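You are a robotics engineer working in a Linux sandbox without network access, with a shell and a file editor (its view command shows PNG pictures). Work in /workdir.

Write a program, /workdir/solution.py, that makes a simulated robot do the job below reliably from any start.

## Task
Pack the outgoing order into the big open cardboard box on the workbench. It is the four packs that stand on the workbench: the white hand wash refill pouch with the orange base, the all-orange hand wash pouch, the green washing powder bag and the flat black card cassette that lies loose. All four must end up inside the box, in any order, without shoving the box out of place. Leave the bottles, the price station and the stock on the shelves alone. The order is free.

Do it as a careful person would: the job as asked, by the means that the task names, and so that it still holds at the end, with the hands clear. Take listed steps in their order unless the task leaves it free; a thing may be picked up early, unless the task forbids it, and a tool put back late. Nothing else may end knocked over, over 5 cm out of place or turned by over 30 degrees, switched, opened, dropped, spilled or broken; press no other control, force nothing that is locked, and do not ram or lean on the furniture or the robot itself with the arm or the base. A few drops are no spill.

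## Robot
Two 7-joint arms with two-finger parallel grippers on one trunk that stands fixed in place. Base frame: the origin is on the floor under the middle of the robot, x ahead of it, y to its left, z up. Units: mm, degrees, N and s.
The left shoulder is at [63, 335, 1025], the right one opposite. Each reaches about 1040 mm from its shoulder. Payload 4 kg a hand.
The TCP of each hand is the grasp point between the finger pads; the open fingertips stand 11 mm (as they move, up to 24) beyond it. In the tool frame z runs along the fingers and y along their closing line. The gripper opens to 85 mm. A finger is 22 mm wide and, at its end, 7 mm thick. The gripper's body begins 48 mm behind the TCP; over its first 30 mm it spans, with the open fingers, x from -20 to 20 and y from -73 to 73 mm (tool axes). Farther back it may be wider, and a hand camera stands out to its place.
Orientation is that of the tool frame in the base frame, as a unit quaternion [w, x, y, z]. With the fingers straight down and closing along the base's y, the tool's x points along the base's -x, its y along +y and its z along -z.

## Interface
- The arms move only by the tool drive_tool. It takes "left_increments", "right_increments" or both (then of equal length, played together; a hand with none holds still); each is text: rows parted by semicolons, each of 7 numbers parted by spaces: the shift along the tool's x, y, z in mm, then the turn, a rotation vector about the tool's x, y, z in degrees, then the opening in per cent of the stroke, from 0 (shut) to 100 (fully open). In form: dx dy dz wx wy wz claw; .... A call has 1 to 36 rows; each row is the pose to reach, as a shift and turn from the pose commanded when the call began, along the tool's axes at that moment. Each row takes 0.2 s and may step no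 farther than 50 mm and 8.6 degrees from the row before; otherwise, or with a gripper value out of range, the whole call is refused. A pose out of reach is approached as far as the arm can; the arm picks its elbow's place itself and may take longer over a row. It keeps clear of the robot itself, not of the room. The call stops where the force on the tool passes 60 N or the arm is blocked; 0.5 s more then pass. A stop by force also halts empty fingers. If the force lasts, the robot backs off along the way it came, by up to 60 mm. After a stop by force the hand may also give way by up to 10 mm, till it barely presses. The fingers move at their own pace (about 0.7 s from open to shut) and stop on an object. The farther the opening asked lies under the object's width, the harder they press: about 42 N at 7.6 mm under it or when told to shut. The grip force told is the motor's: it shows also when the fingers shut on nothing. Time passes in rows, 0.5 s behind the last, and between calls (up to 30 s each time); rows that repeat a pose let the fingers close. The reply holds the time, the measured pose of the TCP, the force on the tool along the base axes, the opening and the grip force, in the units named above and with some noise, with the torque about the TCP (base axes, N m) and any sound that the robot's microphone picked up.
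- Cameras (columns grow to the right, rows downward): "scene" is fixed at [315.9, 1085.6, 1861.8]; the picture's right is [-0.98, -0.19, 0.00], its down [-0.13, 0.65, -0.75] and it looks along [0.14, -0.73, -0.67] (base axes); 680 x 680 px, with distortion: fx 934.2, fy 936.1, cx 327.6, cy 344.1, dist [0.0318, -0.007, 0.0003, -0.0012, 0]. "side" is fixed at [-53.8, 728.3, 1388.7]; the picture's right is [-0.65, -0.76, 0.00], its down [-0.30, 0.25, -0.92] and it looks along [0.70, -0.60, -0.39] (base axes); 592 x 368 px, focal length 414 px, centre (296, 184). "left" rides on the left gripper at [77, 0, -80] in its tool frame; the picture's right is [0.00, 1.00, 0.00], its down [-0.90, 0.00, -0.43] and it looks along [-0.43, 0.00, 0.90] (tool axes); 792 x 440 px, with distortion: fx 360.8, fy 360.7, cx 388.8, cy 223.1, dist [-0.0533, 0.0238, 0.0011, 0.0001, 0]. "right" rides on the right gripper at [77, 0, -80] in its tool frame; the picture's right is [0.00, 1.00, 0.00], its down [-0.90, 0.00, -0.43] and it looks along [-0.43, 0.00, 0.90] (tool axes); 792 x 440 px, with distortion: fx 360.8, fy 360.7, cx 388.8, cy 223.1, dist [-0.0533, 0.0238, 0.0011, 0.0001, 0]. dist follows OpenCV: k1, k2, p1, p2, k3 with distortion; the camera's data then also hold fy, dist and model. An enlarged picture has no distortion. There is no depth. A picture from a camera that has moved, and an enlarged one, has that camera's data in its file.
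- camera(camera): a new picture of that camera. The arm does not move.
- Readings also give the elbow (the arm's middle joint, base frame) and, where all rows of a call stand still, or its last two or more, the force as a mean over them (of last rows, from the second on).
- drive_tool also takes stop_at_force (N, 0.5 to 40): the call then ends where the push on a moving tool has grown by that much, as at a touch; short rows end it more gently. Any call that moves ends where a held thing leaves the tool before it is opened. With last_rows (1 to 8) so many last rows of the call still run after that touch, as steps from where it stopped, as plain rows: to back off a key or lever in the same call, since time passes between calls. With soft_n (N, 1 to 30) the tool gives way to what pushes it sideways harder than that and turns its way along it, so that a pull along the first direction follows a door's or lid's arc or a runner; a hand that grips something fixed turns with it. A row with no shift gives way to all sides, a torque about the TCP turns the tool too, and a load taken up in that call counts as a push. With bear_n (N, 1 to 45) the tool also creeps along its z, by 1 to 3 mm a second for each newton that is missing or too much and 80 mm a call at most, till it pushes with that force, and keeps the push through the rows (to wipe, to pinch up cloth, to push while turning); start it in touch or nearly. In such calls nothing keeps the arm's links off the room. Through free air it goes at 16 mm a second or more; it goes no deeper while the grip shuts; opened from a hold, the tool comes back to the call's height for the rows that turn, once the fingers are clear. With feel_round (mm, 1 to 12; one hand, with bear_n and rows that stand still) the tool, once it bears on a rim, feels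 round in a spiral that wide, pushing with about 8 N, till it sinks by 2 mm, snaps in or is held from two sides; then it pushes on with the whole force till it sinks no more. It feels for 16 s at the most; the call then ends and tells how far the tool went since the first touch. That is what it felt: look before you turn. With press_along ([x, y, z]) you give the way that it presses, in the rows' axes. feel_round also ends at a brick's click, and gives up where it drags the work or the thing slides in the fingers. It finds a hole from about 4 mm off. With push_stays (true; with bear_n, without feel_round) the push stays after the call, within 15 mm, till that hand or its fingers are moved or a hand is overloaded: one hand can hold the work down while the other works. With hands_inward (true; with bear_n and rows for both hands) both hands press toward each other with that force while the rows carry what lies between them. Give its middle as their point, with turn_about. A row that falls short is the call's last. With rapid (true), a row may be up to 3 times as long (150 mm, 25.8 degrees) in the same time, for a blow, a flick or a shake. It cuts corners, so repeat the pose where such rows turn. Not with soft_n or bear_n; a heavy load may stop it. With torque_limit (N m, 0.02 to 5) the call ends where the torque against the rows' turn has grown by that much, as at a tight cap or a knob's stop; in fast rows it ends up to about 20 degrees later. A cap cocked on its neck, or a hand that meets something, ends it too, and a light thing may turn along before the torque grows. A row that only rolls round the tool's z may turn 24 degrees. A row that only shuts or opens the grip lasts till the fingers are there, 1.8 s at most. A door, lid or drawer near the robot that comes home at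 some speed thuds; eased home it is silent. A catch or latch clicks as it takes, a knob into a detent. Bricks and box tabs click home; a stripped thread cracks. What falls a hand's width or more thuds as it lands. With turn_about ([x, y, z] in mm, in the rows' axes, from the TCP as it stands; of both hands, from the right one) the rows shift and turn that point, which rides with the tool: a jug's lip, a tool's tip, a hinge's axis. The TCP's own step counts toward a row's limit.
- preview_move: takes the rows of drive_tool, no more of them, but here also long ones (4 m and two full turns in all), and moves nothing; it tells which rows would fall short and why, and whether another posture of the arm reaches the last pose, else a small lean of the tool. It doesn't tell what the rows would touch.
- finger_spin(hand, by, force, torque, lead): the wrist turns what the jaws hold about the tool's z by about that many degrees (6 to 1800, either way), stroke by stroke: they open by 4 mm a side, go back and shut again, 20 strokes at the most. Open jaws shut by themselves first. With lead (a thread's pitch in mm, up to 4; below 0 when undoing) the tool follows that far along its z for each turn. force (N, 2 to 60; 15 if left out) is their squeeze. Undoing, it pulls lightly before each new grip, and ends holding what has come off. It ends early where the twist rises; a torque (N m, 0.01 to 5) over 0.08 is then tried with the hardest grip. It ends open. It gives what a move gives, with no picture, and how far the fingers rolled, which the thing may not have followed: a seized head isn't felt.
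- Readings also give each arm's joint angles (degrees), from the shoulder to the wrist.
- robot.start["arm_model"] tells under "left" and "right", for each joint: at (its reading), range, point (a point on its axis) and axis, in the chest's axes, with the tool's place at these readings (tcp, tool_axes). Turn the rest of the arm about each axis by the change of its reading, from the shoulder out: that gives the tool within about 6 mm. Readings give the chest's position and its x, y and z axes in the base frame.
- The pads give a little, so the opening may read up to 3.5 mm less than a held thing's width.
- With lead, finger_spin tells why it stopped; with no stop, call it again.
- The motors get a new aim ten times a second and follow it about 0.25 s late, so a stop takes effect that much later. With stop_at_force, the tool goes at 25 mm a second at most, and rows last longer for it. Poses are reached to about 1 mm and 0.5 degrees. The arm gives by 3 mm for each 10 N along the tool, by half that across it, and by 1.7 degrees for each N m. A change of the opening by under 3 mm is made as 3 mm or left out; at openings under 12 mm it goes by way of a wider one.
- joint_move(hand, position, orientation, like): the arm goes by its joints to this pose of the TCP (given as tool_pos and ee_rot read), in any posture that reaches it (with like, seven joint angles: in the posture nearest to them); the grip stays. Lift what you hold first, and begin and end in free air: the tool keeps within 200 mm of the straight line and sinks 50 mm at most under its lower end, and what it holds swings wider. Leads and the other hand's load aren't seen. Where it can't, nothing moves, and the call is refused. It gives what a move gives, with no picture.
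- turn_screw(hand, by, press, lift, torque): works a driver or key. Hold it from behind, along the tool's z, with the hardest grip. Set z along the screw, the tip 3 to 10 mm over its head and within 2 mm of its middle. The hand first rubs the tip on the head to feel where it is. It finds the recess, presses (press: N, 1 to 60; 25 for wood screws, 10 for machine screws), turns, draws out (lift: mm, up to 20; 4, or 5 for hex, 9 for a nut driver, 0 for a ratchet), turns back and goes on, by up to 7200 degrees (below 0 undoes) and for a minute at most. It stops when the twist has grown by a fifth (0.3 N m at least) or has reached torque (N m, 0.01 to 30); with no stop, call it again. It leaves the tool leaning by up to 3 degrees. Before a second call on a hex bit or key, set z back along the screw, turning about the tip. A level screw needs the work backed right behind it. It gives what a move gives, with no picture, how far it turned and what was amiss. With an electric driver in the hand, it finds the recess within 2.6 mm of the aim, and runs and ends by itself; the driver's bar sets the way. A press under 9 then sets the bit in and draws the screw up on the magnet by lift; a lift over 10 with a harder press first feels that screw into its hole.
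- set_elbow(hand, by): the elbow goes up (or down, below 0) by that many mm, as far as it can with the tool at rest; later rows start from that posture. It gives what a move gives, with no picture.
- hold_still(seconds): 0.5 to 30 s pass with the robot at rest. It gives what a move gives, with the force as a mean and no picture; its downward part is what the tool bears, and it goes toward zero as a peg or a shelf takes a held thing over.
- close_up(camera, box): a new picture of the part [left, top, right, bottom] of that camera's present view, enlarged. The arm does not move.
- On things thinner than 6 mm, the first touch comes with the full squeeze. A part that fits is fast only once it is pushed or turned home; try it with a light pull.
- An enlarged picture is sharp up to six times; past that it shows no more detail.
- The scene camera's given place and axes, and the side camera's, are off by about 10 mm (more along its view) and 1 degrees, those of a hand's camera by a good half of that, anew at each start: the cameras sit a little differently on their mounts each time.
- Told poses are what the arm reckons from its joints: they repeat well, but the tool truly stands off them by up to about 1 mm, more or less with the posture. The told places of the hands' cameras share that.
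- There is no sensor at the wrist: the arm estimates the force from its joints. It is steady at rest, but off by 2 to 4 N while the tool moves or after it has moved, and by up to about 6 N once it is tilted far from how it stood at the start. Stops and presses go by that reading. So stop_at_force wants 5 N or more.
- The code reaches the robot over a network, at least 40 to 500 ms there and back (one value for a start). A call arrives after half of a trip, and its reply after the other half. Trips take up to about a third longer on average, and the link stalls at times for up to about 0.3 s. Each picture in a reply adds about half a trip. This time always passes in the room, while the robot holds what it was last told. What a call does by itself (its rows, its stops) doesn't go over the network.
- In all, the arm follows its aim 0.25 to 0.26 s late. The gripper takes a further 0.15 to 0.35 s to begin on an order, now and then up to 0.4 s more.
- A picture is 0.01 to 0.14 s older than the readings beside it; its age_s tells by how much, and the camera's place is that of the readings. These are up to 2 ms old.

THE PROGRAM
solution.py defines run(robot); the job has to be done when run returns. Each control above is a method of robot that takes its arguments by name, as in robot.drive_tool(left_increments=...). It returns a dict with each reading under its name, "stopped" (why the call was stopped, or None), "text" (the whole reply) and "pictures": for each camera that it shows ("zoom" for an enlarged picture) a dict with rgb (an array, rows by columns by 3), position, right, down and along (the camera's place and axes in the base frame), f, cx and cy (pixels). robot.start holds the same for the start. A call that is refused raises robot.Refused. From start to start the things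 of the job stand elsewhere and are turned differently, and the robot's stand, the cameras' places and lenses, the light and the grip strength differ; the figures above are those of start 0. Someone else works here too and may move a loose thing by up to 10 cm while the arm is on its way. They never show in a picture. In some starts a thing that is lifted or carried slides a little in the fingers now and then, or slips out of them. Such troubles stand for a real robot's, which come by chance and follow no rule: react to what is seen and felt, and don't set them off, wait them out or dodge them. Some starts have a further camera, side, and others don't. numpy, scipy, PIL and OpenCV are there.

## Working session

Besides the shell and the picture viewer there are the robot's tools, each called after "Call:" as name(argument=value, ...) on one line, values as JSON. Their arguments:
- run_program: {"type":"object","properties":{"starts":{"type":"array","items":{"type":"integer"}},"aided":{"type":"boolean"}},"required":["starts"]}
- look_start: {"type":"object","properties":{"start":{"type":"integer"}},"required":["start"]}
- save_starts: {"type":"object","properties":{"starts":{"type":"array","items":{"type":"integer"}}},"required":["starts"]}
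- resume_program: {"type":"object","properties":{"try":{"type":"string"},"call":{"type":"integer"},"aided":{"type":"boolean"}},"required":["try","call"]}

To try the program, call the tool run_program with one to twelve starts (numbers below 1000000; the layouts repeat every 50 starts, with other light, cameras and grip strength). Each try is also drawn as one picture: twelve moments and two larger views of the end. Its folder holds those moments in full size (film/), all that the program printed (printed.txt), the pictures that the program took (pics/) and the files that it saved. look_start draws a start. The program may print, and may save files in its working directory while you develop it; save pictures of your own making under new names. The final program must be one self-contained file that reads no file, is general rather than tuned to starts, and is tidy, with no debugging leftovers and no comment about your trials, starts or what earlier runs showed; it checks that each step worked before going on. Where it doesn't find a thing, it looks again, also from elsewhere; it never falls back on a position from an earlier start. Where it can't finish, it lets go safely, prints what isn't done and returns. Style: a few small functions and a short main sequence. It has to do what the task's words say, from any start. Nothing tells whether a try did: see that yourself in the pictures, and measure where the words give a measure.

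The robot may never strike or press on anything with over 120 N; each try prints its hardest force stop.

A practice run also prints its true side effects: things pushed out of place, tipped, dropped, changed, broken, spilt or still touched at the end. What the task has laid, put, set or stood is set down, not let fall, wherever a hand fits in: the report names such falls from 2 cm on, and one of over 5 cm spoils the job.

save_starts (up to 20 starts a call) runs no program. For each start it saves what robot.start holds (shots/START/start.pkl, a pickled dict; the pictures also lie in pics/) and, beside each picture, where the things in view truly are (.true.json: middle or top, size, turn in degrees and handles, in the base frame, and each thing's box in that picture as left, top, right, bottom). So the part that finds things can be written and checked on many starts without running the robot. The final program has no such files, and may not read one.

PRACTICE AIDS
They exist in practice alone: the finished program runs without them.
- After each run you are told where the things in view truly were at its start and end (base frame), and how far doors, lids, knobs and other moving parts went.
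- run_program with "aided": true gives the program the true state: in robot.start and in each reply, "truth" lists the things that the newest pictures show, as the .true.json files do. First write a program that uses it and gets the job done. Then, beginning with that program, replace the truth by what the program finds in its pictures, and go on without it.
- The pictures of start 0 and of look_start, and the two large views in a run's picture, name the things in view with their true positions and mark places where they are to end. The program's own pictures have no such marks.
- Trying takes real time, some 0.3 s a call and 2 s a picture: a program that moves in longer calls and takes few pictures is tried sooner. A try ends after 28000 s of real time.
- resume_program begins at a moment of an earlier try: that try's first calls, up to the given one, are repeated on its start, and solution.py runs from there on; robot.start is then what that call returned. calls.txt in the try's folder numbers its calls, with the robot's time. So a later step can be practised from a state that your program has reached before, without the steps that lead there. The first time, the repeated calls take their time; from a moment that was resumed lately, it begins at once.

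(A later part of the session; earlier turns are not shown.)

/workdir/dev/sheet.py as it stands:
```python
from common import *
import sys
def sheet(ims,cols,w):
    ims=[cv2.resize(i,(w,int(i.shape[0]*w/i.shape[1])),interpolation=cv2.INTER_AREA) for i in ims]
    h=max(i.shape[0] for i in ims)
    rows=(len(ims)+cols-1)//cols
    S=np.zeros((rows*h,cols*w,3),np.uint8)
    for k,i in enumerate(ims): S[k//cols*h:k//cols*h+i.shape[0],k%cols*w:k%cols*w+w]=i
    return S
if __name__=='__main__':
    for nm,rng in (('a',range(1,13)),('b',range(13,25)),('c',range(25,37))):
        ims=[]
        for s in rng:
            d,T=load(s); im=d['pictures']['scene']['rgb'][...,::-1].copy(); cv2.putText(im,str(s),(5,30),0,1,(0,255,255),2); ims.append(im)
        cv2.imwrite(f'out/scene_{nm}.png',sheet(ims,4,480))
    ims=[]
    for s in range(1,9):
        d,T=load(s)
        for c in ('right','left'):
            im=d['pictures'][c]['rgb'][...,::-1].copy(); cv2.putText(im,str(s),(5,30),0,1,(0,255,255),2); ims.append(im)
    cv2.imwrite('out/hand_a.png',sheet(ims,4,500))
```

Call:
resume_program(try="078_start47", call=94, aided=true)

```text
start 47: the program ran to its end; ended at 277 s after 27 calls; force stops 0; side effects: none; picture: runs/081_start47/film.png
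truly, at the start (base frame, mm): card cassette middle [393.0, 435.0, 775.0], turned -72.0 degrees; open cardboard box middle [638.0, 58.0, 880.0], turned -33.0 degrees; sandal hand wash pouch middle [421.0, -508.0, 872.0], turned 0.0 degrees; washing powder bag middle [707.0, 429.0, 870.0], turned -141.0 degrees; hand wash refill pouch middle [475.0, -329.0, 872.0], turned -51.0 degrees
truly, at the end (base frame, mm): card cassette middle [737.0, 54.0, 781.0], turned -1.0 degrees; open cardboard box middle [637.0, 56.0, 880.0], turned -33.0 degrees; sandal hand wash pouch middle [421.0, -508.0, 872.0], turned 0.0 degrees; washing powder bag middle [578.0, 58.0, 798.0]; hand wash refill pouch middle [571.0, 211.0, 878.0]; bottle cap middle [920.0, 370.0, 942.0], turned -110.0 degrees
start t=253 [581.9 187.3 975.1   3.4  21.5   3.3] F [-1.8  2.3 -1.2] T [-0.1 -0.3  0. ] w 54.8 uvz=[ -7.  14. 906.] top=[[63.0, 27.0, 1012.0], [-32.0, 43.0, 888.0], [-62.0, -9.0, 798.0], [20.0, -20.0, 830.0]] 
still t=255 [582.  187.3 975.2   3.4  21.7   3.3] F [-1.8  2.2 -1.3] T [-0.1 -0.3  0. ] w 54.8 uvz=[ -7.  14. 907.] top=[[63.0, 27.0, 1012.0], [-32.0, 44.0, 888.0], [-62.0, -9.0, 799.0], [20.0, -20.0, 830.0]] 
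up15 [-2.2 -0.6 -5.4] t=257 [582.7 185.8 984.4   3.4  20.8   2.6] F [-2.2 -0.6 -5.6] T [ 0.1 -0.4 -0.2] w 54.8 uvz=[ -7.  16. 912.] top=[[64.0, 26.0, 1018.0], [-32.0, 45.0, 894.0], [-63.0, -3.0, 804.0], [19.0, -18.0, 831.0]] 
up30 [-1.2  0.2 -3.2] t=260 [ 582.5  187.2 1005.3    3.3   21.3    3.5] F [-1.1  0.2 -3.1] T [ 0.2 -0.4 -0. ] w 54.8 uvz=[ -8.  17. 904.] top=[[57.0, 29.0, 1013.0], [-30.0, 49.0, 883.0], [-59.0, -4.0, 794.0], [20.0, -20.0, 830.0]] 
up45 [-1.9  1.  -3.1] t=263 [ 581.9  187.7 1020.4    3.5   21.9    3.4] F [-1.9  1.  -3.1] T [-0.  -0.5  0. ] w 54.8 uvz=[ -7.  18. 903.] top=[[59.0, 26.0, 1011.0], [59.0, 29.0, 1011.0], [-64.0, 27.0, 1016.0], [-51.0, -15.0, 829.0]] 
up60 [-0.2  0.3 -2.1] t=266 [ 581.9  186.6 1035.6    3.3   21.5    3.1] F [ 0.5  0.2 -1.8] T [0.1 0.  0. ] w 54.8 uvz=[ -8.  21. 903.] top=[[31.0, -14.0, 821.0], [57.0, 32.0, 1010.0], [-65.0, 29.0, 1015.0], [-51.0, -15.0, 828.0]] 
up75 [-0.9 -0.3 -3.9] t=269 [ 581.8  187.6 1050.6    3.5   21.8    3.6] F [-1.1 -0.6 -5.1] T [ 0.1 -0.6 -0.2] w 54.8 uvz=[ -9.  24. 878.] top=[[58.0, 28.0, 986.0], [-34.0, 55.0, 846.0], [-64.0, 12.0, 769.0], [10.0, -10.0, 797.0]] 
up90 [-0.1  0.2 -5. ] t=271 [ 582.   187.1 1065.3    3.4   21.5    3.2] F [ 0.   0.2 -5. ] T [-0.  -0.3 -0. ] w 54.8 uvz=[-10.  25. 878.] top=[[58.0, 29.0, 986.0], [-34.0, 55.0, 846.0], [-64.0, 13.0, 769.0], [9.0, -10.0, 797.0]] 
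up105 [-0.9  0.2 -4.4] t=274 [ 582.   187.1 1079.9    3.4   21.5    3.2] F [-0.7  0.2 -4.5] T [ 0.  -0.4  0. ] w 54.8 uvz=[-10.  25. 878.] top=[[58.0, 29.0, 986.0], [-34.0, 55.0, 846.0], [-64.0, 13.0, 769.0], [9.0, -10.0, 797.0]] 
up120 [-2.4  0.7 -3.1] t=277 [ 582.2  187.1 1095.3    3.4   21.5    3.3] F [-2.3  0.6 -3.1] T [ 0.1 -0.5 -0.1] w 54.8 uvz=[-10.  25. 878.] top=[[58.0, 29.0, 986.0], [-34.0, 55.0, 846.0], [-65.0, 13.0, 769.0], [9.0, -10.0, 797.0]]
```

```bash
cd /workdir/dev; ls ../runs/074_start42/pics ../runs/072_start42/pics | tr '\n' ' '; python - <<'E'
import cv2,glob
from sheet import sheet
f=[sorted(glob.glob(f'/workdir/runs/{r}_start42/pics/*left.png'))[-1] for r in ('072','073','074','077')]
cv2.imwrite('out/m.png',sheet([cv2.convertScaleAbs(cv2.imread(x),alpha=1.8) for x in f],2,780))
E
```

```text
../runs/072_start42/pics: 077_scene.json 077_scene.png 078_left.json 078_left.png 080_scene.json 080_scene.png 081_left.json 081_left.png  ../runs/074_start42/pics: 087_scene.json 087_scene.png 088_left.json 088_left.png 090_scene.json 090_scene.png 091_left.json 091_left.png 
```

View /workdir/dev/out/m.png

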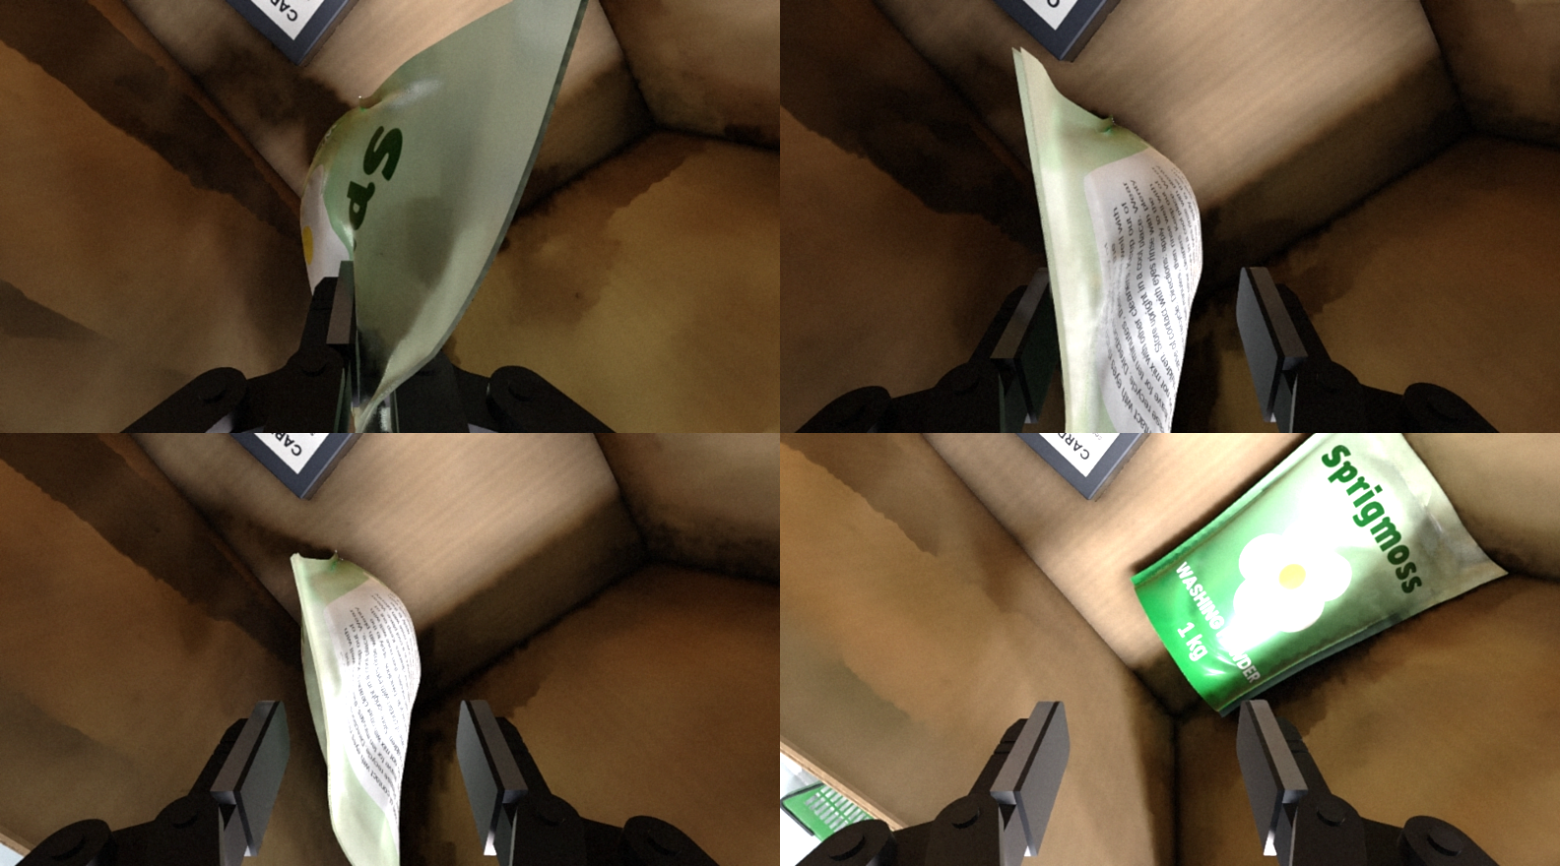

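```bash
cd /workdir/dev; ls; cat build.sh; wc -l p_*.py; cat p_main.py
```

```text
bak
bak2
bak3
bak4
bak5
build.sh
common.py
cy.py
cy2.py
devhooks.py
devlog.py
e1.py
e2.py
e3.py
e4.py
e5.py
e6.py
e7.py
e8.py
hold.py
judge.py
ld.py
lib0.py
mont.py
old_arm.py
old_geom.py
old_plan.py
out
p_arm.py
p_geom.py
p_geom_old.py
p_main.py
p_plan.py
p_plan_old.py
p_see.py
rv.py
s3.py
s4.py
sall.py
sepsum.py
sh.sh
sheet.py
sink.py
skew.py
sm.py
summ.sh
t_all.py
t_cal.py
t_col.py
t_col2.py
t_cross.py
t_dbg.py
t_gr.py
t_hov.py
t_ik.py
t_j.py
t_marg.py
t_near.py
t_or.py
t_plan.py
t_plan2.py
t_plan3.py
t_prof.py
t_rev.py
t_rim.py
t_see.py
t_sep.py
t_sep2.py
t_sep3.py
t_sep4.py
t_snag.py
t_w.py
t_wall.py
uv.py
v1.py
v2.py
v3.py
vm.py
wob.py
x1.py
x10.py
x11.py
x2.py
x3.py
x4.py
x5.py
x6.py
x7.py
x8.py
x9.py
xlib.py
xs.sh
cd /workdir/dev; cat p_geom.py p_see.py p_plan.py p_arm.py p_main.py $1 > ../solution.py; python -c "import ast;ast.parse(open('/workdir/solution.py').read())"; wc -l ../solution.py
   95 p_arm.py
  232 p_geom.py
  204 p_geom_old.py
  239 p_main.py
  160 p_plan.py
  143 p_plan_old.py
  197 p_see.py
 1270 total


# ---------------------------------------------------------------- the job

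class Job:
    def __init__(self, robot):
        self.arms = {hand: Arm(robot, hand) for hand in SIDE}
        self.box = Thing("box", (362, 271, 240), 0, .5)
        self.packs = [Thing("cassette", (114, 74, 30), .2, 1), Thing("green", (160, 78, 220), 1.05, .68),
                      Thing("orange", (135, 74, 225), .75, .68), Thing("white", (125, 72, 225), .75, .55)]
        self.busy, self.blocked, self.refuted = None, [], []

    def known(self, but=None):
        return [thing for thing in (self.box, *self.packs) if thing.pose is not None and thing is not but]

    def way(self, pack):
        return transfer(pack, self.box, pack.plan[None])[0]

    def use(self, hand):
        """Sends the other arm home, so that only one is over the bench."""
        if self.busy and self.busy.hand != hand:
            self.busy.travel(SURVEY[-1] * self.busy.mirror)
        self.busy = self.arms.get(hand)
        return self.busy

    def tour(self, stray):
        """Views of the whole bench, from the outlooks or from places beside them."""
        views = []
        for hand in sorted(SIDE, key=lambda hand: self.arms[hand] is not self.busy):
            arm = self.use(hand)
            for pose in SURVEY:
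                arm.travel(pose * arm.mirror + stray * RANDOM.uniform(-1, 1, 6) * [40, 50, 20, 20, 6, 12])
                views.append(arm.look())
        return views

    def look_round(self, arm, target, aside, above):
        """Two views of a point, from above and from either side."""
        views = []
        for side in (1, -1):
            arm.travel(viewpoint(arm.hand, target, target + np.r_[side * aside, above], self.known()))
            views.append(arm.look())
        return views

    def find(self, views):
        """Places the box and the packs that are not where they were; the surest match claims its spot first."""
        pose, score = locate(self.box, views, self.box, [], BENCH_MIDDLE, BENCH_SPAN * [1, .5, 1])
        if score > self.box.sure:
            self.box.pose = pose
        for pack in self.known(self.box):
            if not pack.packed and locate(pack, views, self.box, [], pack.pose, (12, 12, 12))[1] < SEEN:
                pack.pose = None
        missing, fits = [pack for pack in self.packs if pack.pose is None], {}
        while missing and self.box.pose is not None:
            for pack in missing:
                if pack not in fits or any(length(fits[pack][0][:2] - p.pose[:2]) < 110 for p in self.known(self.box)):
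                    fits[pack] = locate(pack, views, self.box, self.known() + self.refuted, BENCH_MIDDLE, BENCH_SPAN)
            pack = max(missing, key=lambda pack: fits[pack][1])
            pack.seen = fits[pack][1] > SEEN
            pack.pose = fits[pack][0] if pack.seen else None
            missing.remove(pack)
        self.refuted = []

    def survey(self, pictures):
        views = [View(pictures[hand], arm.camera) for hand, arm in self.arms.items()] + self.tour(False)
        calibrate(views, [arm.camera for arm in self.arms.values()])
        self.find(views)

    def spot(self, thing, views, span=(120, 120, 96)):
        """Finds a thing near where it was thought to be; tells how far off that was."""
        others = [] if thing is self.box else self.known(thing)
        pose, score = locate(thing, views, self.box, others, thing.pose, span)
        if score < thing.sure * (len(views) + 1) / 3:
            return np.inf
        shift = np.r_[pose[:2] - thing.pose[:2], wrap(pose[2] - thing.pose[2], 180)]
        thing.pose = thing.pose + shift
        return length(shift * [1, 1, 2])

    def inspect(self, arm, pack):
        """Looks at a pack from close by, then from farther off; tells how far it is from where it was thought."""
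        top = np.r_[pack.pose[:2], BENCH + pack.size[2] - 30]
        for aside, above in ((110, 240), (170, 360)) if pack.soft else ((50, 450), (120, 450)):
            shift = self.spot(pack, self.look_round(arm, top, aside * heading(pack.pose[2] + 90), above))
            if shift < np.inf:
                return shift
        self.refuted.append(replace(pack))
        pack.pose, pack.seen = None, False
        return np.inf

    def still_there(self, arm, pack):
        """A last look between the fingers. It steers them onto the cassette; a pouch, seen edge-on, is doubted once."""
        if pack.soft:
            _, score = locate(pack, [arm.look()], self.box, [], pack.pose, (7, 7, 7))
            pack.doubted = score < 2 / 3 * pack.sure and not pack.doubted
            return not pack.doubted
        for height in (85, 26):
            arm.move(self.way(pack)[1] + height * UP, step=12, stop_at_force=10)
            if self.spot(pack, [arm.look()], (24, 24, 24)) > 12:
                return False
        return arm.move(self.way(pack)[1] + 24 * UP)

    def take(self, arm, pack):
        """Grips a pack, unless it has been moved since it was planned or something meets the fingers."""
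        if self.inspect(arm, pack) > 20:
            return False
        hover, _, _, high = self.way(pack)[:4]
        arm.travel(aloft(high))
        arm.gap = pack.gap
        if not (arm.move(high, hover, step=6, stop_at_force=12) and self.still_there(arm, pack)):
            return False
        grasp = self.way(pack)[1]
        arm.move(grasp, step=6, stop_at_force=9)
        if arm.pose[2] > grasp[2] + 4:
            return False
        arm.grip(0)
        return arm.holds(pack)

    def lower(self, arm, pack, near, floor):
        """Goes down until something bears the pack; tells the load that the hand felt while it hung.

        A pouch creeps in the fingers, so it goes briskly where all that stands below has been seen."""
        hanging, brisk = arm.load(), pack.soft and all(other.seen for other in self.packs)
        if arm.move(near, step=20) if brisk else arm.settle(near, 9):
            hanging = (hanging + arm.load()) / 2
            arm.settle(floor - 8 * UP, max(6, 7.5 * pack.kg))
        return hanging

    def strip(self, arm, pack, here, attempt):
        """Frees a pad from clinging film: rocks the open hand, pushes past the film and pinches it anew."""
        rocks = arm.pose + RANDOM.uniform(-1, 1, (30, 6)) * [0, 0, 0, 10, 15, 0]
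        centres, radii, spare = arm_body(arm.hand, rocks, pack.gap)
        rocks = rocks[(spare > 0) & (clearance(centres, radii, self.known(pack)) > 5)]
        arm.move(*rocks[:attempt % 4], here, step=8, stop_at_force=20)
        arm.move(here - 16 * UP, step=6, stop_at_force=15)
        arm.move(here, step=6)
        arm.grip(0 if attempt % 2 else 75)
        arm.grip(pack.gap)

    def let_go(self, arm, pack, hanging, way_out):
        """Opens and draws the fingers off, feeling step by step that the pack stays behind."""
        here = arm.pose
        way = np.array([here] + [pose for pose in way_out if pose[2] > here[2]])
        steps = np.array([np.interp(here[2] + np.arange(15, 90, 15), way[:, 2], part) for part in way.T]).T
        arm.grip(pack.gap)
        for attempt in range(20):
            if not pack.soft or not any(arm.drags(step, hanging - 3) for step in steps):
                arm.move(*way[way[:, 2] > arm.pose[2] + 1])
                return
            self.strip(arm, pack, here, attempt)
        raise Stuck(f"the {pack.name} pack clings to a finger")

    def carry(self, arm, pack):
        """Sets the pack down in the box, or back on the bench if the way is blocked; one that slips out is lost."""
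        hover, grasp, lifted, high, over, near, down, floor = self.way(pack)
        risen = arm.move(lifted, high, step=28)
        if risen and arm.holds(pack) and arm.move(over, step=28) and arm.holds(pack):
            hanging = self.lower(arm, pack, near, floor)
            if arm.pose[2] < down[2] + (62 if pack.soft else 25):
                self.let_go(arm, pack, hanging, (near, over))
                pack.pose, pack.packed = as_packed(pack, self.box).pose, True
                return
            if arm.holds(pack):
                self.blocked.append(replace(as_packed(pack, self.box), size=(70, 60, 200)))
                arm.move(over, step=28)
        if risen and arm.holds(pack):
            arm.move(high, step=28)
        pack.seen = False
        if arm.holds(pack):
            self.let_go(arm, pack, self.lower(arm, pack, lifted, grasp), (hover, high))
        else:
            pack.pose = None

    def find_inside(self, pack, views):
        """Finds a pack in the box. A weaker match will do where it is expected."""
        others = [thing for thing in self.known(pack) if thing.packed or thing is self.box]
        pose, score = locate(replace(pack, packed=True), views, self.box, others, self.box.pose, (200, 200, 96))
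        expected = pack.packed and length(pose[:2] - pack.pose[:2]) < 45
        pack.seen = score > (SEEN if expected else SEEN_INSIDE)
        if pack.seen:
            pack.pose, pack.packed = pose, True
        elif pack.packed and not inside(pack.pose, self.box):
            pack.packed = False

    def review(self, arm, last):
        """Looks into the box, to learn where it stands now and where the packs stand in it; again if one is hidden."""
        wanted = [pack for pack in self.packs if pack.packed or pack is last]
        for aside in np.array([(0, 70 * SIDE[arm.hand]), (70, 0)]):
            views = self.look_round(arm, np.r_[self.box.pose[:2], RIM - 60], aside, 420)
            self.spot(self.box, views)
            for pack in wanted:
                self.find_inside(pack, views)
            wanted = [pack for pack in wanted if not pack.seen]
            if not wanted:
                return

    def pack_next(self, todo):
        """Plans the packs that are left and deals with the first; tells whether it was gripped."""
        order = schedule(todo, [pack for pack in self.packs if pack.packed] + self.blocked, self.box)
        self.packs = order + [pack for pack in self.packs if pack not in todo]
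        pack, arm = order[0], self.use(order[0].hand)
        taken = self.take(arm, pack)
        if taken:
            self.carry(arm, pack)
        arm.grip(pack.gap)
        arm.rise()
        arm.grip(85)
        if pack.packed or taken and pack.pose is None and inside(arm.pose, self.box, 100):
            self.review(arm, pack)
        return taken

    def work(self):
        """Packs what is known and searches anew for what is not, until all is in the box or nothing helps."""
        searches = 0
        for _ in range(24):
            if len(self.known()) < 5 and searches < 4:
                searches += 1
                self.find(self.tour(True))
            todo = [pack for pack in self.known(self.box) if not pack.packed]
            if todo and self.pack_next(todo):
                searches = 0
            elif not todo and (len(self.known()) == 5 or searches == 4):
                return

    def report(self):
        for pack in self.packs:
            if not pack.packed:
                print(f"Not done: the {pack.name} pack is not in the box.")
            elif not pack.seen:
                print(f"The {pack.name} pack was set down in the box, but could not be made out there.")


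def run(robot):
    job = Job(robot)
    try:
        job.survey(robot.start["pictures"])
        job.work()
        job.use(None)
    except Stuck as reason:
        print("Stopped:", reason)
    job.report()
```

```bash
cd /workdir/dev; cat p_geom.py p_plan.py p_arm.py
```

```text
"""Packs the four packs on the workbench into the open box.

The hand cameras find the box and the packs by matching their outlines and colours. A planner gives each pack a
grasp and a place on the floor of the box. Each pack is looked at again, taken, set down by touch and looked for
in the box.

Units are mm, degrees and N. A thing's pose is (x, y, yaw). A tool pose is (x, y, z, azimuth, tilt, lean): with tilt
and lean 0 the fingers point down and close across the azimuth.
"""
from dataclasses import dataclass, replace
from functools import cached_property, partial

import cv2
import numpy as np
from scipy.optimize import least_squares
from scipy.spatial.transform import Rotation

BENCH, FLOOR, RIM, CLEAR = 760.0, 765.0, 1000.0, 1085.0  # heights: bench top, box floor, box rim, free travel
BENCH_MIDDLE, BENCH_SPAN = np.array([665, 0, 0]), np.array([335, 720, 96])
SURVEY = np.array([(500, 300, 1270, -80, 20, 28), (560, 170, 1340, -20, 45, 0), (690, 360, 1270, 0, 38, 0),
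                   (500, 450, 1320, 10, 38, 0)])  # the left hand's outlooks over the bench; the last is its home
SEEN, SEEN_INSIDE = .3, .42  # the least match that counts, on the bench and in the box
COLOURS = ("white", "green", "orange", "vivid", "black", "card")

SIDE = {"left": 1, "right": -1}
UPPER_ARM, FOREARM, WRIST = 420.8, 314.4, 309.5
CAMERA_PLACE, CAMERA_AIM = np.array([77, 0, -80]), np.array([-.34, 0, .94])
DEPTH = 47  # how far under its top seam a pouch is pinched
SPREAD = np.array([50, 16, 15, 30, 40, 10, 45, 35, 25, 15, 15, 12, 35, 15])  # search width for each figure of a plan
EASE = np.array([300, 1e9, 150, 100, 120, 60, 1e9, 1e9, 250, 150, 150, 100, 250, 60])  # how freely each may grow

UP = np.array([0, 0, 1.0, 0, 0, 0])
FLIP = Rotation.from_euler("x", 180, degrees=True)
RANDOM = np.random.default_rng(0)


@dataclass(eq=False)
class Thing:
    name: str
    size: tuple
    kg: float
    sure: float  # the match that two close views must reach
    pose: np.ndarray = None
    plan: np.ndarray = None
    packed: bool = False
    seen: bool = False
    doubted: bool = False

    @property
    def soft(self):
        return self.size[2] > 100

    @property
    def gap(self):
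        return 55 if self.soft else 85

    @property
    def hand(self):
        return "left" if self.pose[1] > 0 else "right"


class Stuck(Exception):
    """The job cannot safely go on."""


# ---------------------------------------------------------------- geometry

def wrap(turn, period=360):
    return (turn + period / 2) % period - period / 2


def angle(sine, cosine):
    return np.degrees(np.arctan2(sine, cosine))


def heading(turn):
    return np.stack([np.cos(np.radians(turn)), np.sin(np.radians(turn))], -1)


def turned(points, turn):
    c, s = np.cos(np.radians(turn)), np.sin(np.radians(turn))
    x, y = points[..., 0], points[..., 1]
    return c * x - s * y, s * x + c * y


def placed(points, poses):
    x, y = turned(points, poses[..., 2:])
    return np.stack(np.broadcast_arrays(x + poses[..., :1], y + poses[..., 1:2], points[..., 2]), -1)


def inside(points, box, margin=0):
    u, v = turned(points[..., :2] - box.pose[:2], -box.pose[2])
    return (abs(u) < box.size[0] / 2 + margin) & (abs(v) < box.size[1] / 2 + margin)


def dot(a, b):
    return np.einsum("...i,...i", a, b)


def length(v):
    return np.sqrt(dot(v, v) + 1e-9)


def unit(v):
    return v / length(v)[..., None]


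def ramp(value, none, full):
    return np.clip((value - none) / (full - none), 0, 1)


def between(corners, steps):
    """Evenly spaced points on each leg of a chain, without its first corner."""
    share = np.linspace(0, 1, steps + 1)[1:, None]
    legs = corners[..., :-1, None, :] * (1 - share) + corners[..., 1:, None, :] * share
    return legs.reshape(*corners.shape[:-2], -1, corners.shape[-1])


def attitude(poses):
    return Rotation.from_euler("ZXY", poses[..., [3, 5, 4]] * [1, 1, -1], degrees=True) * FLIP


def tool_axes(poses):
    (ca, ct, cl), (sa, st, sl) = (np.moveaxis(f(np.radians(poses[..., 3:])), -1, 0) for f in (np.cos, np.sin))
    x = np.stack([ca * ct + sa * sl * st, sa * ct - ca * sl * st, cl * st], -1)
    y = np.stack([sa * cl, -ca * cl, -sl], -1)
    return np.stack([x, y, np.cross(x, y)], -2)


# ---------------------------------------------------------------- bodies

def shoulder(hand):
    return np.array([63, 334.5 * SIDE[hand], 1025])


def bearing(hand, point):
    d = point[..., :2] - shoulder(hand)[:2]
    return angle(d[..., 1], d[..., 0])


def posture(hand, poses):
    """The joint angles with the elbow up, and where elbow and wrist then are, from the shoulder."""
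    axes = tool_axes(poses)
    x, z = axes[..., 0, :], axes[..., 2, :]
    wrist = poses[..., :3] - WRIST * z - shoulder(hand)
    span, out = length(wrist), unit(wrist)
    across = unit(np.cross([0, 0, 1], out))
    along = np.minimum((UPPER_ARM ** 2 - FOREARM ** 2 + span ** 2) / (2 * span), UPPER_ARM)[..., None]
    elbow = out * along + np.cross(out, across) * np.sqrt(UPPER_ARM ** 2 - along ** 2)
    fore = unit(wrist - elbow)
    joints = [-SIDE[hand] * angle(out[..., 1], out[..., 0]),
              angle(dot(elbow, np.cross(across, [0, 0, 1])), elbow[..., 2]),
              0 * span,
              angle(length(np.cross(elbow, fore)), dot(elbow, fore)),
              SIDE[hand] * angle(dot(z, across), dot(z, np.cross(across, fore))),
              angle(length(np.cross(fore, z)), dot(fore, z)),
              SIDE[hand] * angle(dot(np.cross(fore, x), z), dot(fore, x))]
    return np.array(joints), elbow, wrist


def hand_spheres(gap):
    """Spheres (x, y, z, radius) round the gripper and its camera, in tool axes."""
    tip = 24 - 13 * (gap / 85) ** 3
    half = [(7, gap / 2 + 4, tip - 4, 5), (-7, gap / 2 + 4, tip - 4, 5), (0, gap / 2 + 3, tip - 24, 11),
            (0, gap / 2 + 14, tip - 52, 17), (0, 29 + .32 * gap, tip - 71, 18), (0, 44 + .14 * gap, tip - 90, 20),
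            (58, 27, -158, 28)]
    body = [(0, 0, -70, 22), (0, 0, -130, 45), (0, 0, -185, 40), (0, 0, -235, 40), (0, 0, -295, 48),
            (-43, 0, -102, 24), (81, 0, -102, 26)]
    return np.array(half + [(x, -y, z, r) for x, y, z, r in half] + body)


def arm_body(hand, poses, gap, kg=0):
    """Spheres round hand and forearm, and how much is to spare in reach, joint range and shoulder load."""
    (_, pitch, _, _, twist, bend, roll), elbow, wrist = posture(hand, poses)
    lever = 1.98 * elbow + 1.94 * wrist + (1.05 + kg) * (poses[..., :3] - shoulder(hand))
    spare = np.min([731 - length(wrist), length(wrist) - 300, 2 * (pitch + 5), 2 * (115 - bend), 2 * (bend - 8),
                    125 - abs(twist), 160 - abs(roll), 10 * (33.7 - 9.81e-3 * length(lever[..., :2]))], 0)
    spheres = hand_spheres(gap)
    forearm = (shoulder(hand) + wrist)[..., None, :] - unit(wrist - elbow)[..., None, :] * [[70], [150]]
    centres = np.concatenate([poses[..., None, :3] + spheres[:, :3] @ tool_axes(poses), forearm], -2)
    return centres, np.append(spheres[:, 3], [45, 45]), spare


def pack_spheres(pack):
    """Spheres (x, y, z, radius) that fill a pack as it stands on the bench."""
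    w, t, h = pack.size
    if not pack.soft:
        return np.array([(x * (w / 2 - 12), y * (t / 2 - 12), BENCH + h / 2, h / 2)
                         for x in (-1, 0, 1) for y in (-1, 1)])
    return np.array([(x * (w / 2 - 48), 0, BENCH + z, t / 2) for x in (-1, 1) for z in (t / 2, 85)]
                    + [(x * (w / 2 - 12), 0, BENCH + 12, 12) for x in (-1, 1)]
                    + [(x * (w / 2 - 10), 0, BENCH + h - z, 12) for x in (-1, 1) for z in (10, 65, 130)])


def sway(pack, poses):
    """Where a pouch hangs, from the tool point: its top bends round the fingertips as the hand leans."""
    return heading(poses[..., 3] + 90) * poses[..., 5:] * .57 * pack.soft


def pack_body(pack, grasps, poses):
    """The spheres of a held pack. A pouch follows most of the hand's tilt and none of its lean."""
    spheres = pack_spheres(pack)
    follow = [1, 1, 1, 1, .8, 0] if pack.soft else 1
    start, end = (p[..., :3] + np.insert(sway(pack, p), 2, 0, -1) for p in (grasps, poses))
    held = (placed(spheres, pack.pose) - start[..., None, :]) @ tool_axes(grasps * follow).swapaxes(-1, -2)
    return end[..., None, :] + held @ tool_axes(poses * follow), spheres[:, 3]


def blocks(thing):
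    """A thing as an obstacle: upright blocks (half length, half width, top, wall thickness)."""
    w, t, h = thing.size
    if thing.name == "box":
        return [(w / 2 + 8, t / 2 + 8, RIM, 8), (w / 2 + 21, t / 2 + 21, RIM - 70, 21)]
    if thing.soft:
        return [(w / 2 - 22, t / 2 - 11, BENCH + .6 * h, 999), (w / 2 - 8, 3, FLOOR + h, 999)]
    return [(w / 2 + 6, t / 2 + 6, FLOOR + h, 999)]


def past_corner(a, b):
    return np.sqrt(np.maximum(a, 0) ** 2 + np.maximum(b, 0) ** 2) + np.minimum(np.maximum(a, b), 0)


def clearance(centres, radii, things):
    """The least distance from a set of spheres to the things."""
    centres = np.float32(centres)
    least = np.full_like(centres[..., 2], 999)
    for thing in things:
        u, v = np.abs(turned(centres[..., :2] - np.float32(thing.pose[:2]), -np.float32(thing.pose[2])))
        for half_x, half_y, top, wall in blocks(thing):
            beside = past_corner(u - half_x, v - half_y)
            least = np.minimum(least, past_corner(np.maximum(beside, -beside - wall), centres[..., 2] - top))
    return (least - radii).min(-1)


# ---------------------------------------------------------------- planning

def minimise(cost, guess, spread, rounds=12, count=120):
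    """A random search that narrows round its best samples."""
    mean, spread = np.array(guess, float), np.array(spread, float)
    best, least = mean, np.inf
    for _ in range(rounds):
        samples = np.vstack([best, mean + spread * RANDOM.standard_normal((count, len(mean)))])
        costs = cost(samples)
        elite = samples[np.argsort(costs)[:count // 8]]
        best, least = elite[0], costs.min()
        mean, spread = elite.mean(0), .35 * spread + .7 * elite.std(0)
    return best, least


def short(value, wish, need):
    """A cost: 0 for a value that is as wished, 1 for one that just does, and steeply more below that."""
    return (np.clip(wish - value, 0, wish - need) / (wish - need)) ** 2 + np.maximum(need - value, 0)


def at_level(pack, grasps, poses, level):
    """The poses moved up or down until the held pack's underside is at a level."""
    centres, radii = pack_body(pack, grasps, poses)
    return poses + UP * (level - (centres[..., 2] - radii).min(-1))[:, None]


def eased(pack, poses, back, incline):
    """The poses drawn back toward the shoulder and inclined outward, which saves reach."""
    out, none = bearing(pack.hand, poses), 0 * back
    moved = poses + np.c_[-back[:, None] * heading(out), none, none, incline[:, None] * heading(out - poses[:, 3])]
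    moved[:, :2] += sway(pack, poses) - sway(pack, moved)
    return moved


def transfer(pack, box, plans):
    """The tool's way: hover, grasp, lifted, high, over the box, nearly down, as low as the hand fits, the floor."""
    face, tilt, lean, along, back, incline, u, v, turn, pitch, lean_in, drop, back_in, incline_in = plans.T
    out = bearing(pack.hand, pack.pose)
    azimuth, tilt = out + face + wrap(pack.pose[2] - out - face, 180), np.clip(tilt, -15, 45)
    cos, sin = heading(tilt).T
    depth = np.minimum(DEPTH, 52 * cos - 20 * abs(sin)) if pack.soft else 6 + 0 * cos
    at = pack.pose[:2] + heading(azimuth) * np.clip(along, -42, 42)[:, None] * (not pack.soft)
    grasp = np.c_[at, BENCH + pack.size[2] - depth, azimuth, tilt, lean * heading(out - azimuth)[:, 1] * pack.soft]
    spot = box.pose[:2] + np.c_[turned(np.c_[u, v], box.pose[2])]
    down = np.c_[spot, 0 * u, bearing(pack.hand, spot) + turn, tilt + pitch, lean_in * heading(-turn)[:, 1] * pack.soft]
    for pose in (grasp, down):
        pose[:, :2] -= sway(pack, pose)
    floor = at_level(pack, grasp, down, FLOOR)
    down = floor + np.maximum(drop, 0)[:, None] * UP
    high = at_level(pack, grasp, eased(pack, grasp, back, incline), RIM + 30)
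    over = at_level(pack, grasp, eased(pack, down, back_in, incline_in), RIM + 30)
    lifted = eased(pack, grasp, back, 0 * back) + 40 * UP
    return np.stack([grasp + 85 * UP, grasp, lifted, high, over, down + 40 * UP, down, floor], 1)


def trouble(pack, box, others, reserved, plans):
    """What each plan costs: too little reach or room, a poor grip, a pouch held askew, a gap under the pack."""
    way, things = transfer(pack, box, plans), [box, *others]
    poses = np.concatenate([way[:, :3], between(way[:, 2:4], 3), way[:, 3:5].mean(1, keepdims=True),
                            way[:, 4:5], between(way[:, 4:6], 3), way[:, 6:7]], 1)
    centres, radii, spare = arm_body(pack.hand, poses, pack.gap, pack.kg * (np.arange(12) > 1)[:, None])
    body, sizes = pack_body(pack, way[:, 1:2], np.concatenate([poses[:, 1:-1], way[:, 7:]], 1))
    room, middle = clearance(body, sizes, things), body[:, -1].mean(1)
    taking = room[:, :5].min(1) + np.maximum(15 - room[:, 0], 0)
    putting = np.minimum(room[:, 6:].min(1), clearance(body[:, -1], sizes, reserved))
    outside = np.abs(turned(middle[:, :2] - box.pose[:2], -box.pose[2])).T - np.array(box.size[:2]) / 2 + 45
    fall = middle[:, 2] - pack_spheres(pack)[:, 2].mean() - (FLOOR - BENCH) + way[:, 6, 2] - way[:, 7, 2]
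    shallow = way[:, 1, 2] + DEPTH - BENCH - pack.size[2]
    swing = abs(poses[..., 4] - poses[:, :1, 4]).max(1)
    hanging = (pack.kg * shallow / 9) ** 2 + short(-swing, 0, -15) + ((way[:, [1, 6], 5] / [35, 11]) ** 2).sum(1)
    awkward = short(-abs(poses[..., 5]).max(1), -25, -45) + ((plans[:, 1] - 15) / 45) ** 2
    return (short(spare.min(1), 15, 0) + 4 * np.maximum(-spare.min(1), 0)
            + short(clearance(centres, radii, things).min(1), 28, 8) + short(taking, 25, 8) + short(putting, 28, 10)
            + 5 * np.maximum(outside.max(1), 0) + short(-fall, 0, -42) + fall / 20
            + hanging * pack.soft + awkward + ((plans / EASE) ** 2).sum(1))


def as_packed(pack, box):
    """The pack as it will stand at the end of its plan."""
    way = transfer(pack, box, pack.plan[None])[0]
    return replace(pack, pose=np.r_[pack_body(pack, way[1], way[6])[0].mean(0)[:2], way[6, 3]], packed=True)


def plan_one(pack, box, others, corner):
    """Plans one pack's way toward a corner of the box; tells its cost."""
    def cost(plans):
        return trouble(pack, box, others, [], plans) - plans[:, 6:8] @ corner / 150

    turns = wrap(box.pose[2] - bearing(pack.hand, box.pose) + np.array([0, 90]), 180)
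    guesses = [[0, 20, 5, 0, 20, 5, *corner * [80, 50], turn, 0, 0, 0, 10, 10] for turn in turns]
    if not pack.soft:
        guesses.append([0, -10, 0, 42, 0, 0, 0, 0, 0, 65, 0, 0, 10, 5])
    rough, _ = min((minimise(cost, guess, SPREAD, 9) for guess in guesses), key=lambda found: found[1])
    pack.plan, _ = minimise(cost, rough, SPREAD / 4)
    return trouble(pack, box, others, [], pack.plan[None])[0]


def draft(todo, packed, box, shuffle):
    """Gives each pack a corner of the box, and an order in which none is in another's way."""
    corners = np.array([(1, 1), (1, -1), (-1, 1), (-1, -1)])
    x, y = turned(corners * box.size[:2], box.pose[2])
    corners = corners[RANDOM.permutation(4) if shuffle else np.lexsort([-x, y < np.median(y)])]
    for pack in packed[:4 - len(todo)]:
        corners = np.delete(corners, np.argmax(corners @ turned(pack.pose[:2] - box.pose[:2], -box.pose[2])), 0)
    todo = sorted(todo, key=lambda pack: (pack.soft, pack.hand, -pack.pose[0]))
    corner, order = dict(zip(todo, corners)), []
    while todo:
        for pack in todo + todo[:1]:
            others = packed + [as_packed(p, box) for p in order] + [p for p in todo if p is not pack]
            if plan_one(pack, box, others, corner[pack]) < 10:
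                break
        todo.remove(pack)
        order.append(pack)
    return order


def polish(order, packed, box):
    """Improves each plan in turn, leaving room for those that follow; tells the worst cost."""
    costs = []
    for k, pack in enumerate(order):
        spots = [as_packed(p, box) for p in order]
        others = packed + spots[:k] + order[k + 1:]
        pack.plan, cost = minimise(partial(trouble, pack, box, others, spots[k + 1:]), pack.plan, SPREAD / 4)
        costs.append(cost)
    return max(costs)


def schedule(todo, packed, box):
    """The packs in the order to take them, each with its plan."""
    best, least = todo, np.inf
    for attempt in range(10):
        order = [replace(pack) for pack in todo]
        if attempt or any(pack.plan is None for pack in order):
            order = draft(order, packed, box, attempt > 0)
        worst = polish(order, packed, box)
        if worst > 3:
            worst = polish(order, packed, box)
        if worst < least:
            best, least = order, worst
        if least < 3.5 + .4 * attempt:
            break
    return best


def viewpoint(hand, target, eye, things):
    """A pose that brings the hand's camera close to the eye point, looking at the target."""
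    def cost(poses):
        centres, radii, spare = arm_body(hand, poses, 85)
        axes = tool_axes(poses)
        camera = poses[:, :3] + CAMERA_PLACE @ axes
        aim = unit(target - camera) - CAMERA_AIM @ axes
        return (short(spare, 20, 5) + short(clearance(centres, radii, things), 60, 40)
                + np.maximum(CLEAR - poses[:, 2], 0) + (length(camera - eye) / 50) ** 2 + (length(aim) / .15) ** 2
                + ((poses[:, 3] - bearing(hand, poses)) / 40) ** 2 + (poses[:, 5] / 25) ** 2)

    out = bearing(hand, target)
    guess = [*eye[:2] - 50 * heading(out), eye[2] - 100, out, 30, 0]
    return minimise(cost, guess, [60, 60, 40, 20, 15, 15], 16, 160)[0]


# ---------------------------------------------------------------- moving

def aloft(pose):
    return pose + max(CLEAR - pose[2], 0) * UP


class Arm:
    """One arm. Its moves tell whether they arrived."""

    def __init__(self, robot, hand):
        self.robot, self.hand, self.reply, self.gap = robot, hand, robot.start, 85
        self.camera = Camera()
        self.mirror = np.array([1, SIDE[hand], 1, SIDE[hand], 1, SIDE[hand]])

    def read(self, name):
        return np.array(self.reply[f"{self.hand}_{name}"], float)

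    @property
    def pose(self):
        at, turn = self.read("tool_pos"), Rotation.from_quat(np.roll(self.read("ee_rot"), -1)) * FLIP
        azimuth, lean, tilt = turn.as_euler("ZXY", degrees=True)
        rolled = bearing(self.hand, at) - SIDE[self.hand] * self.read("joint angles")[6]
        return np.array([*at, rolled + wrap(azimuth - rolled), -tilt, lean])

    def drive(self, poses, **options):
        for first in range(0, len(poses), 36):
            part, here = poses[first:first + 36], self.pose
            back = attitude(here).inv()
            rows = np.c_[back.apply(part[:, :3] - here[:3]), (back * attitude(part)).as_rotvec(degrees=True)]
            text = "; ".join(" ".join(f"{v:.2f}" for v in (*row, self.gap / .85)) for row in rows)
            try:
                self.reply = self.robot.drive_tool(**{f"{self.hand}_increments": text}, **options)
            except self.robot.Refused:
                return False
            if self.reply["stopped"] or length(self.pose[:3] - part[-1, :3]) > 12:
                return False
        return True

    def move(self, *corners, step=36.0, **options):
        """Goes straight from corner to corner, with a gentle start and stop."""
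        way = np.vstack([self.pose, *corners])
        legs = np.diff(way, axis=0)
        marks = np.r_[0, np.cumsum(np.maximum(length(legs[:, :3]) / step, abs(legs[:, 3:]).sum(1) / 7.5))]
        at = np.linspace(0, marks[-1], int(marks[-1]) + 2)
        at = np.convolve(np.r_[0, 0, at, at[-1], at[-1]], np.ones(3) / 3, "valid")[1:]
        return self.drive(np.stack([np.interp(at, marks, part) for part in way.T], 1), **options)

    def rise(self):
        if self.pose[2] < CLEAR - 10:
            self.move(aloft(self.pose))

    def travel(self, pose):
        """Goes to a pose in free air by the joints, which also brings the elbow back up."""
        self.rise()
        try:
            self.reply = self.robot.joint_move(hand=self.hand, position=pose[:3].tolist(),
                                               orientation=np.roll(attitude(pose).as_quat(), 1).tolist(),
                                               like=posture(self.hand, pose)[0].tolist())
        except self.robot.Refused:
            self.move(pose)

    def settle(self, pose, force):
        """Goes down to a pose unless something is in the way; a stop that leaves the load as it was is passed."""
        load = self.load()
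        for _ in range(6):
            height = self.pose[2]
            if self.move(pose, step=8, stop_at_force=force):
                return True
            if load - self.load() > force - 2 or height - self.pose[2] < 4 or self.read("width") < .6:
                break
        return False

    def drags(self, pose, limit):
        """Moves to a pose and tells whether the hand then bears more than the limit."""
        self.move(pose, step=8)
        if self.reply["stopped"]:
            return True
        self.reply = self.robot.hold_still(seconds=.6)
        return self.load() > limit

    def grip(self, gap):
        self.gap = gap
        self.drive(self.pose[None])

    def holds(self, pack):
        low, high = (.6, 25) if pack.soft else (pack.size[1] - 6, pack.size[1] + 4)
        return low < self.read("width") < high

    def load(self):
        return -self.read("force")[2]

    def look(self):
        return View(self.robot.camera(camera=self.hand)["pictures"][self.hand], self.camera)
```

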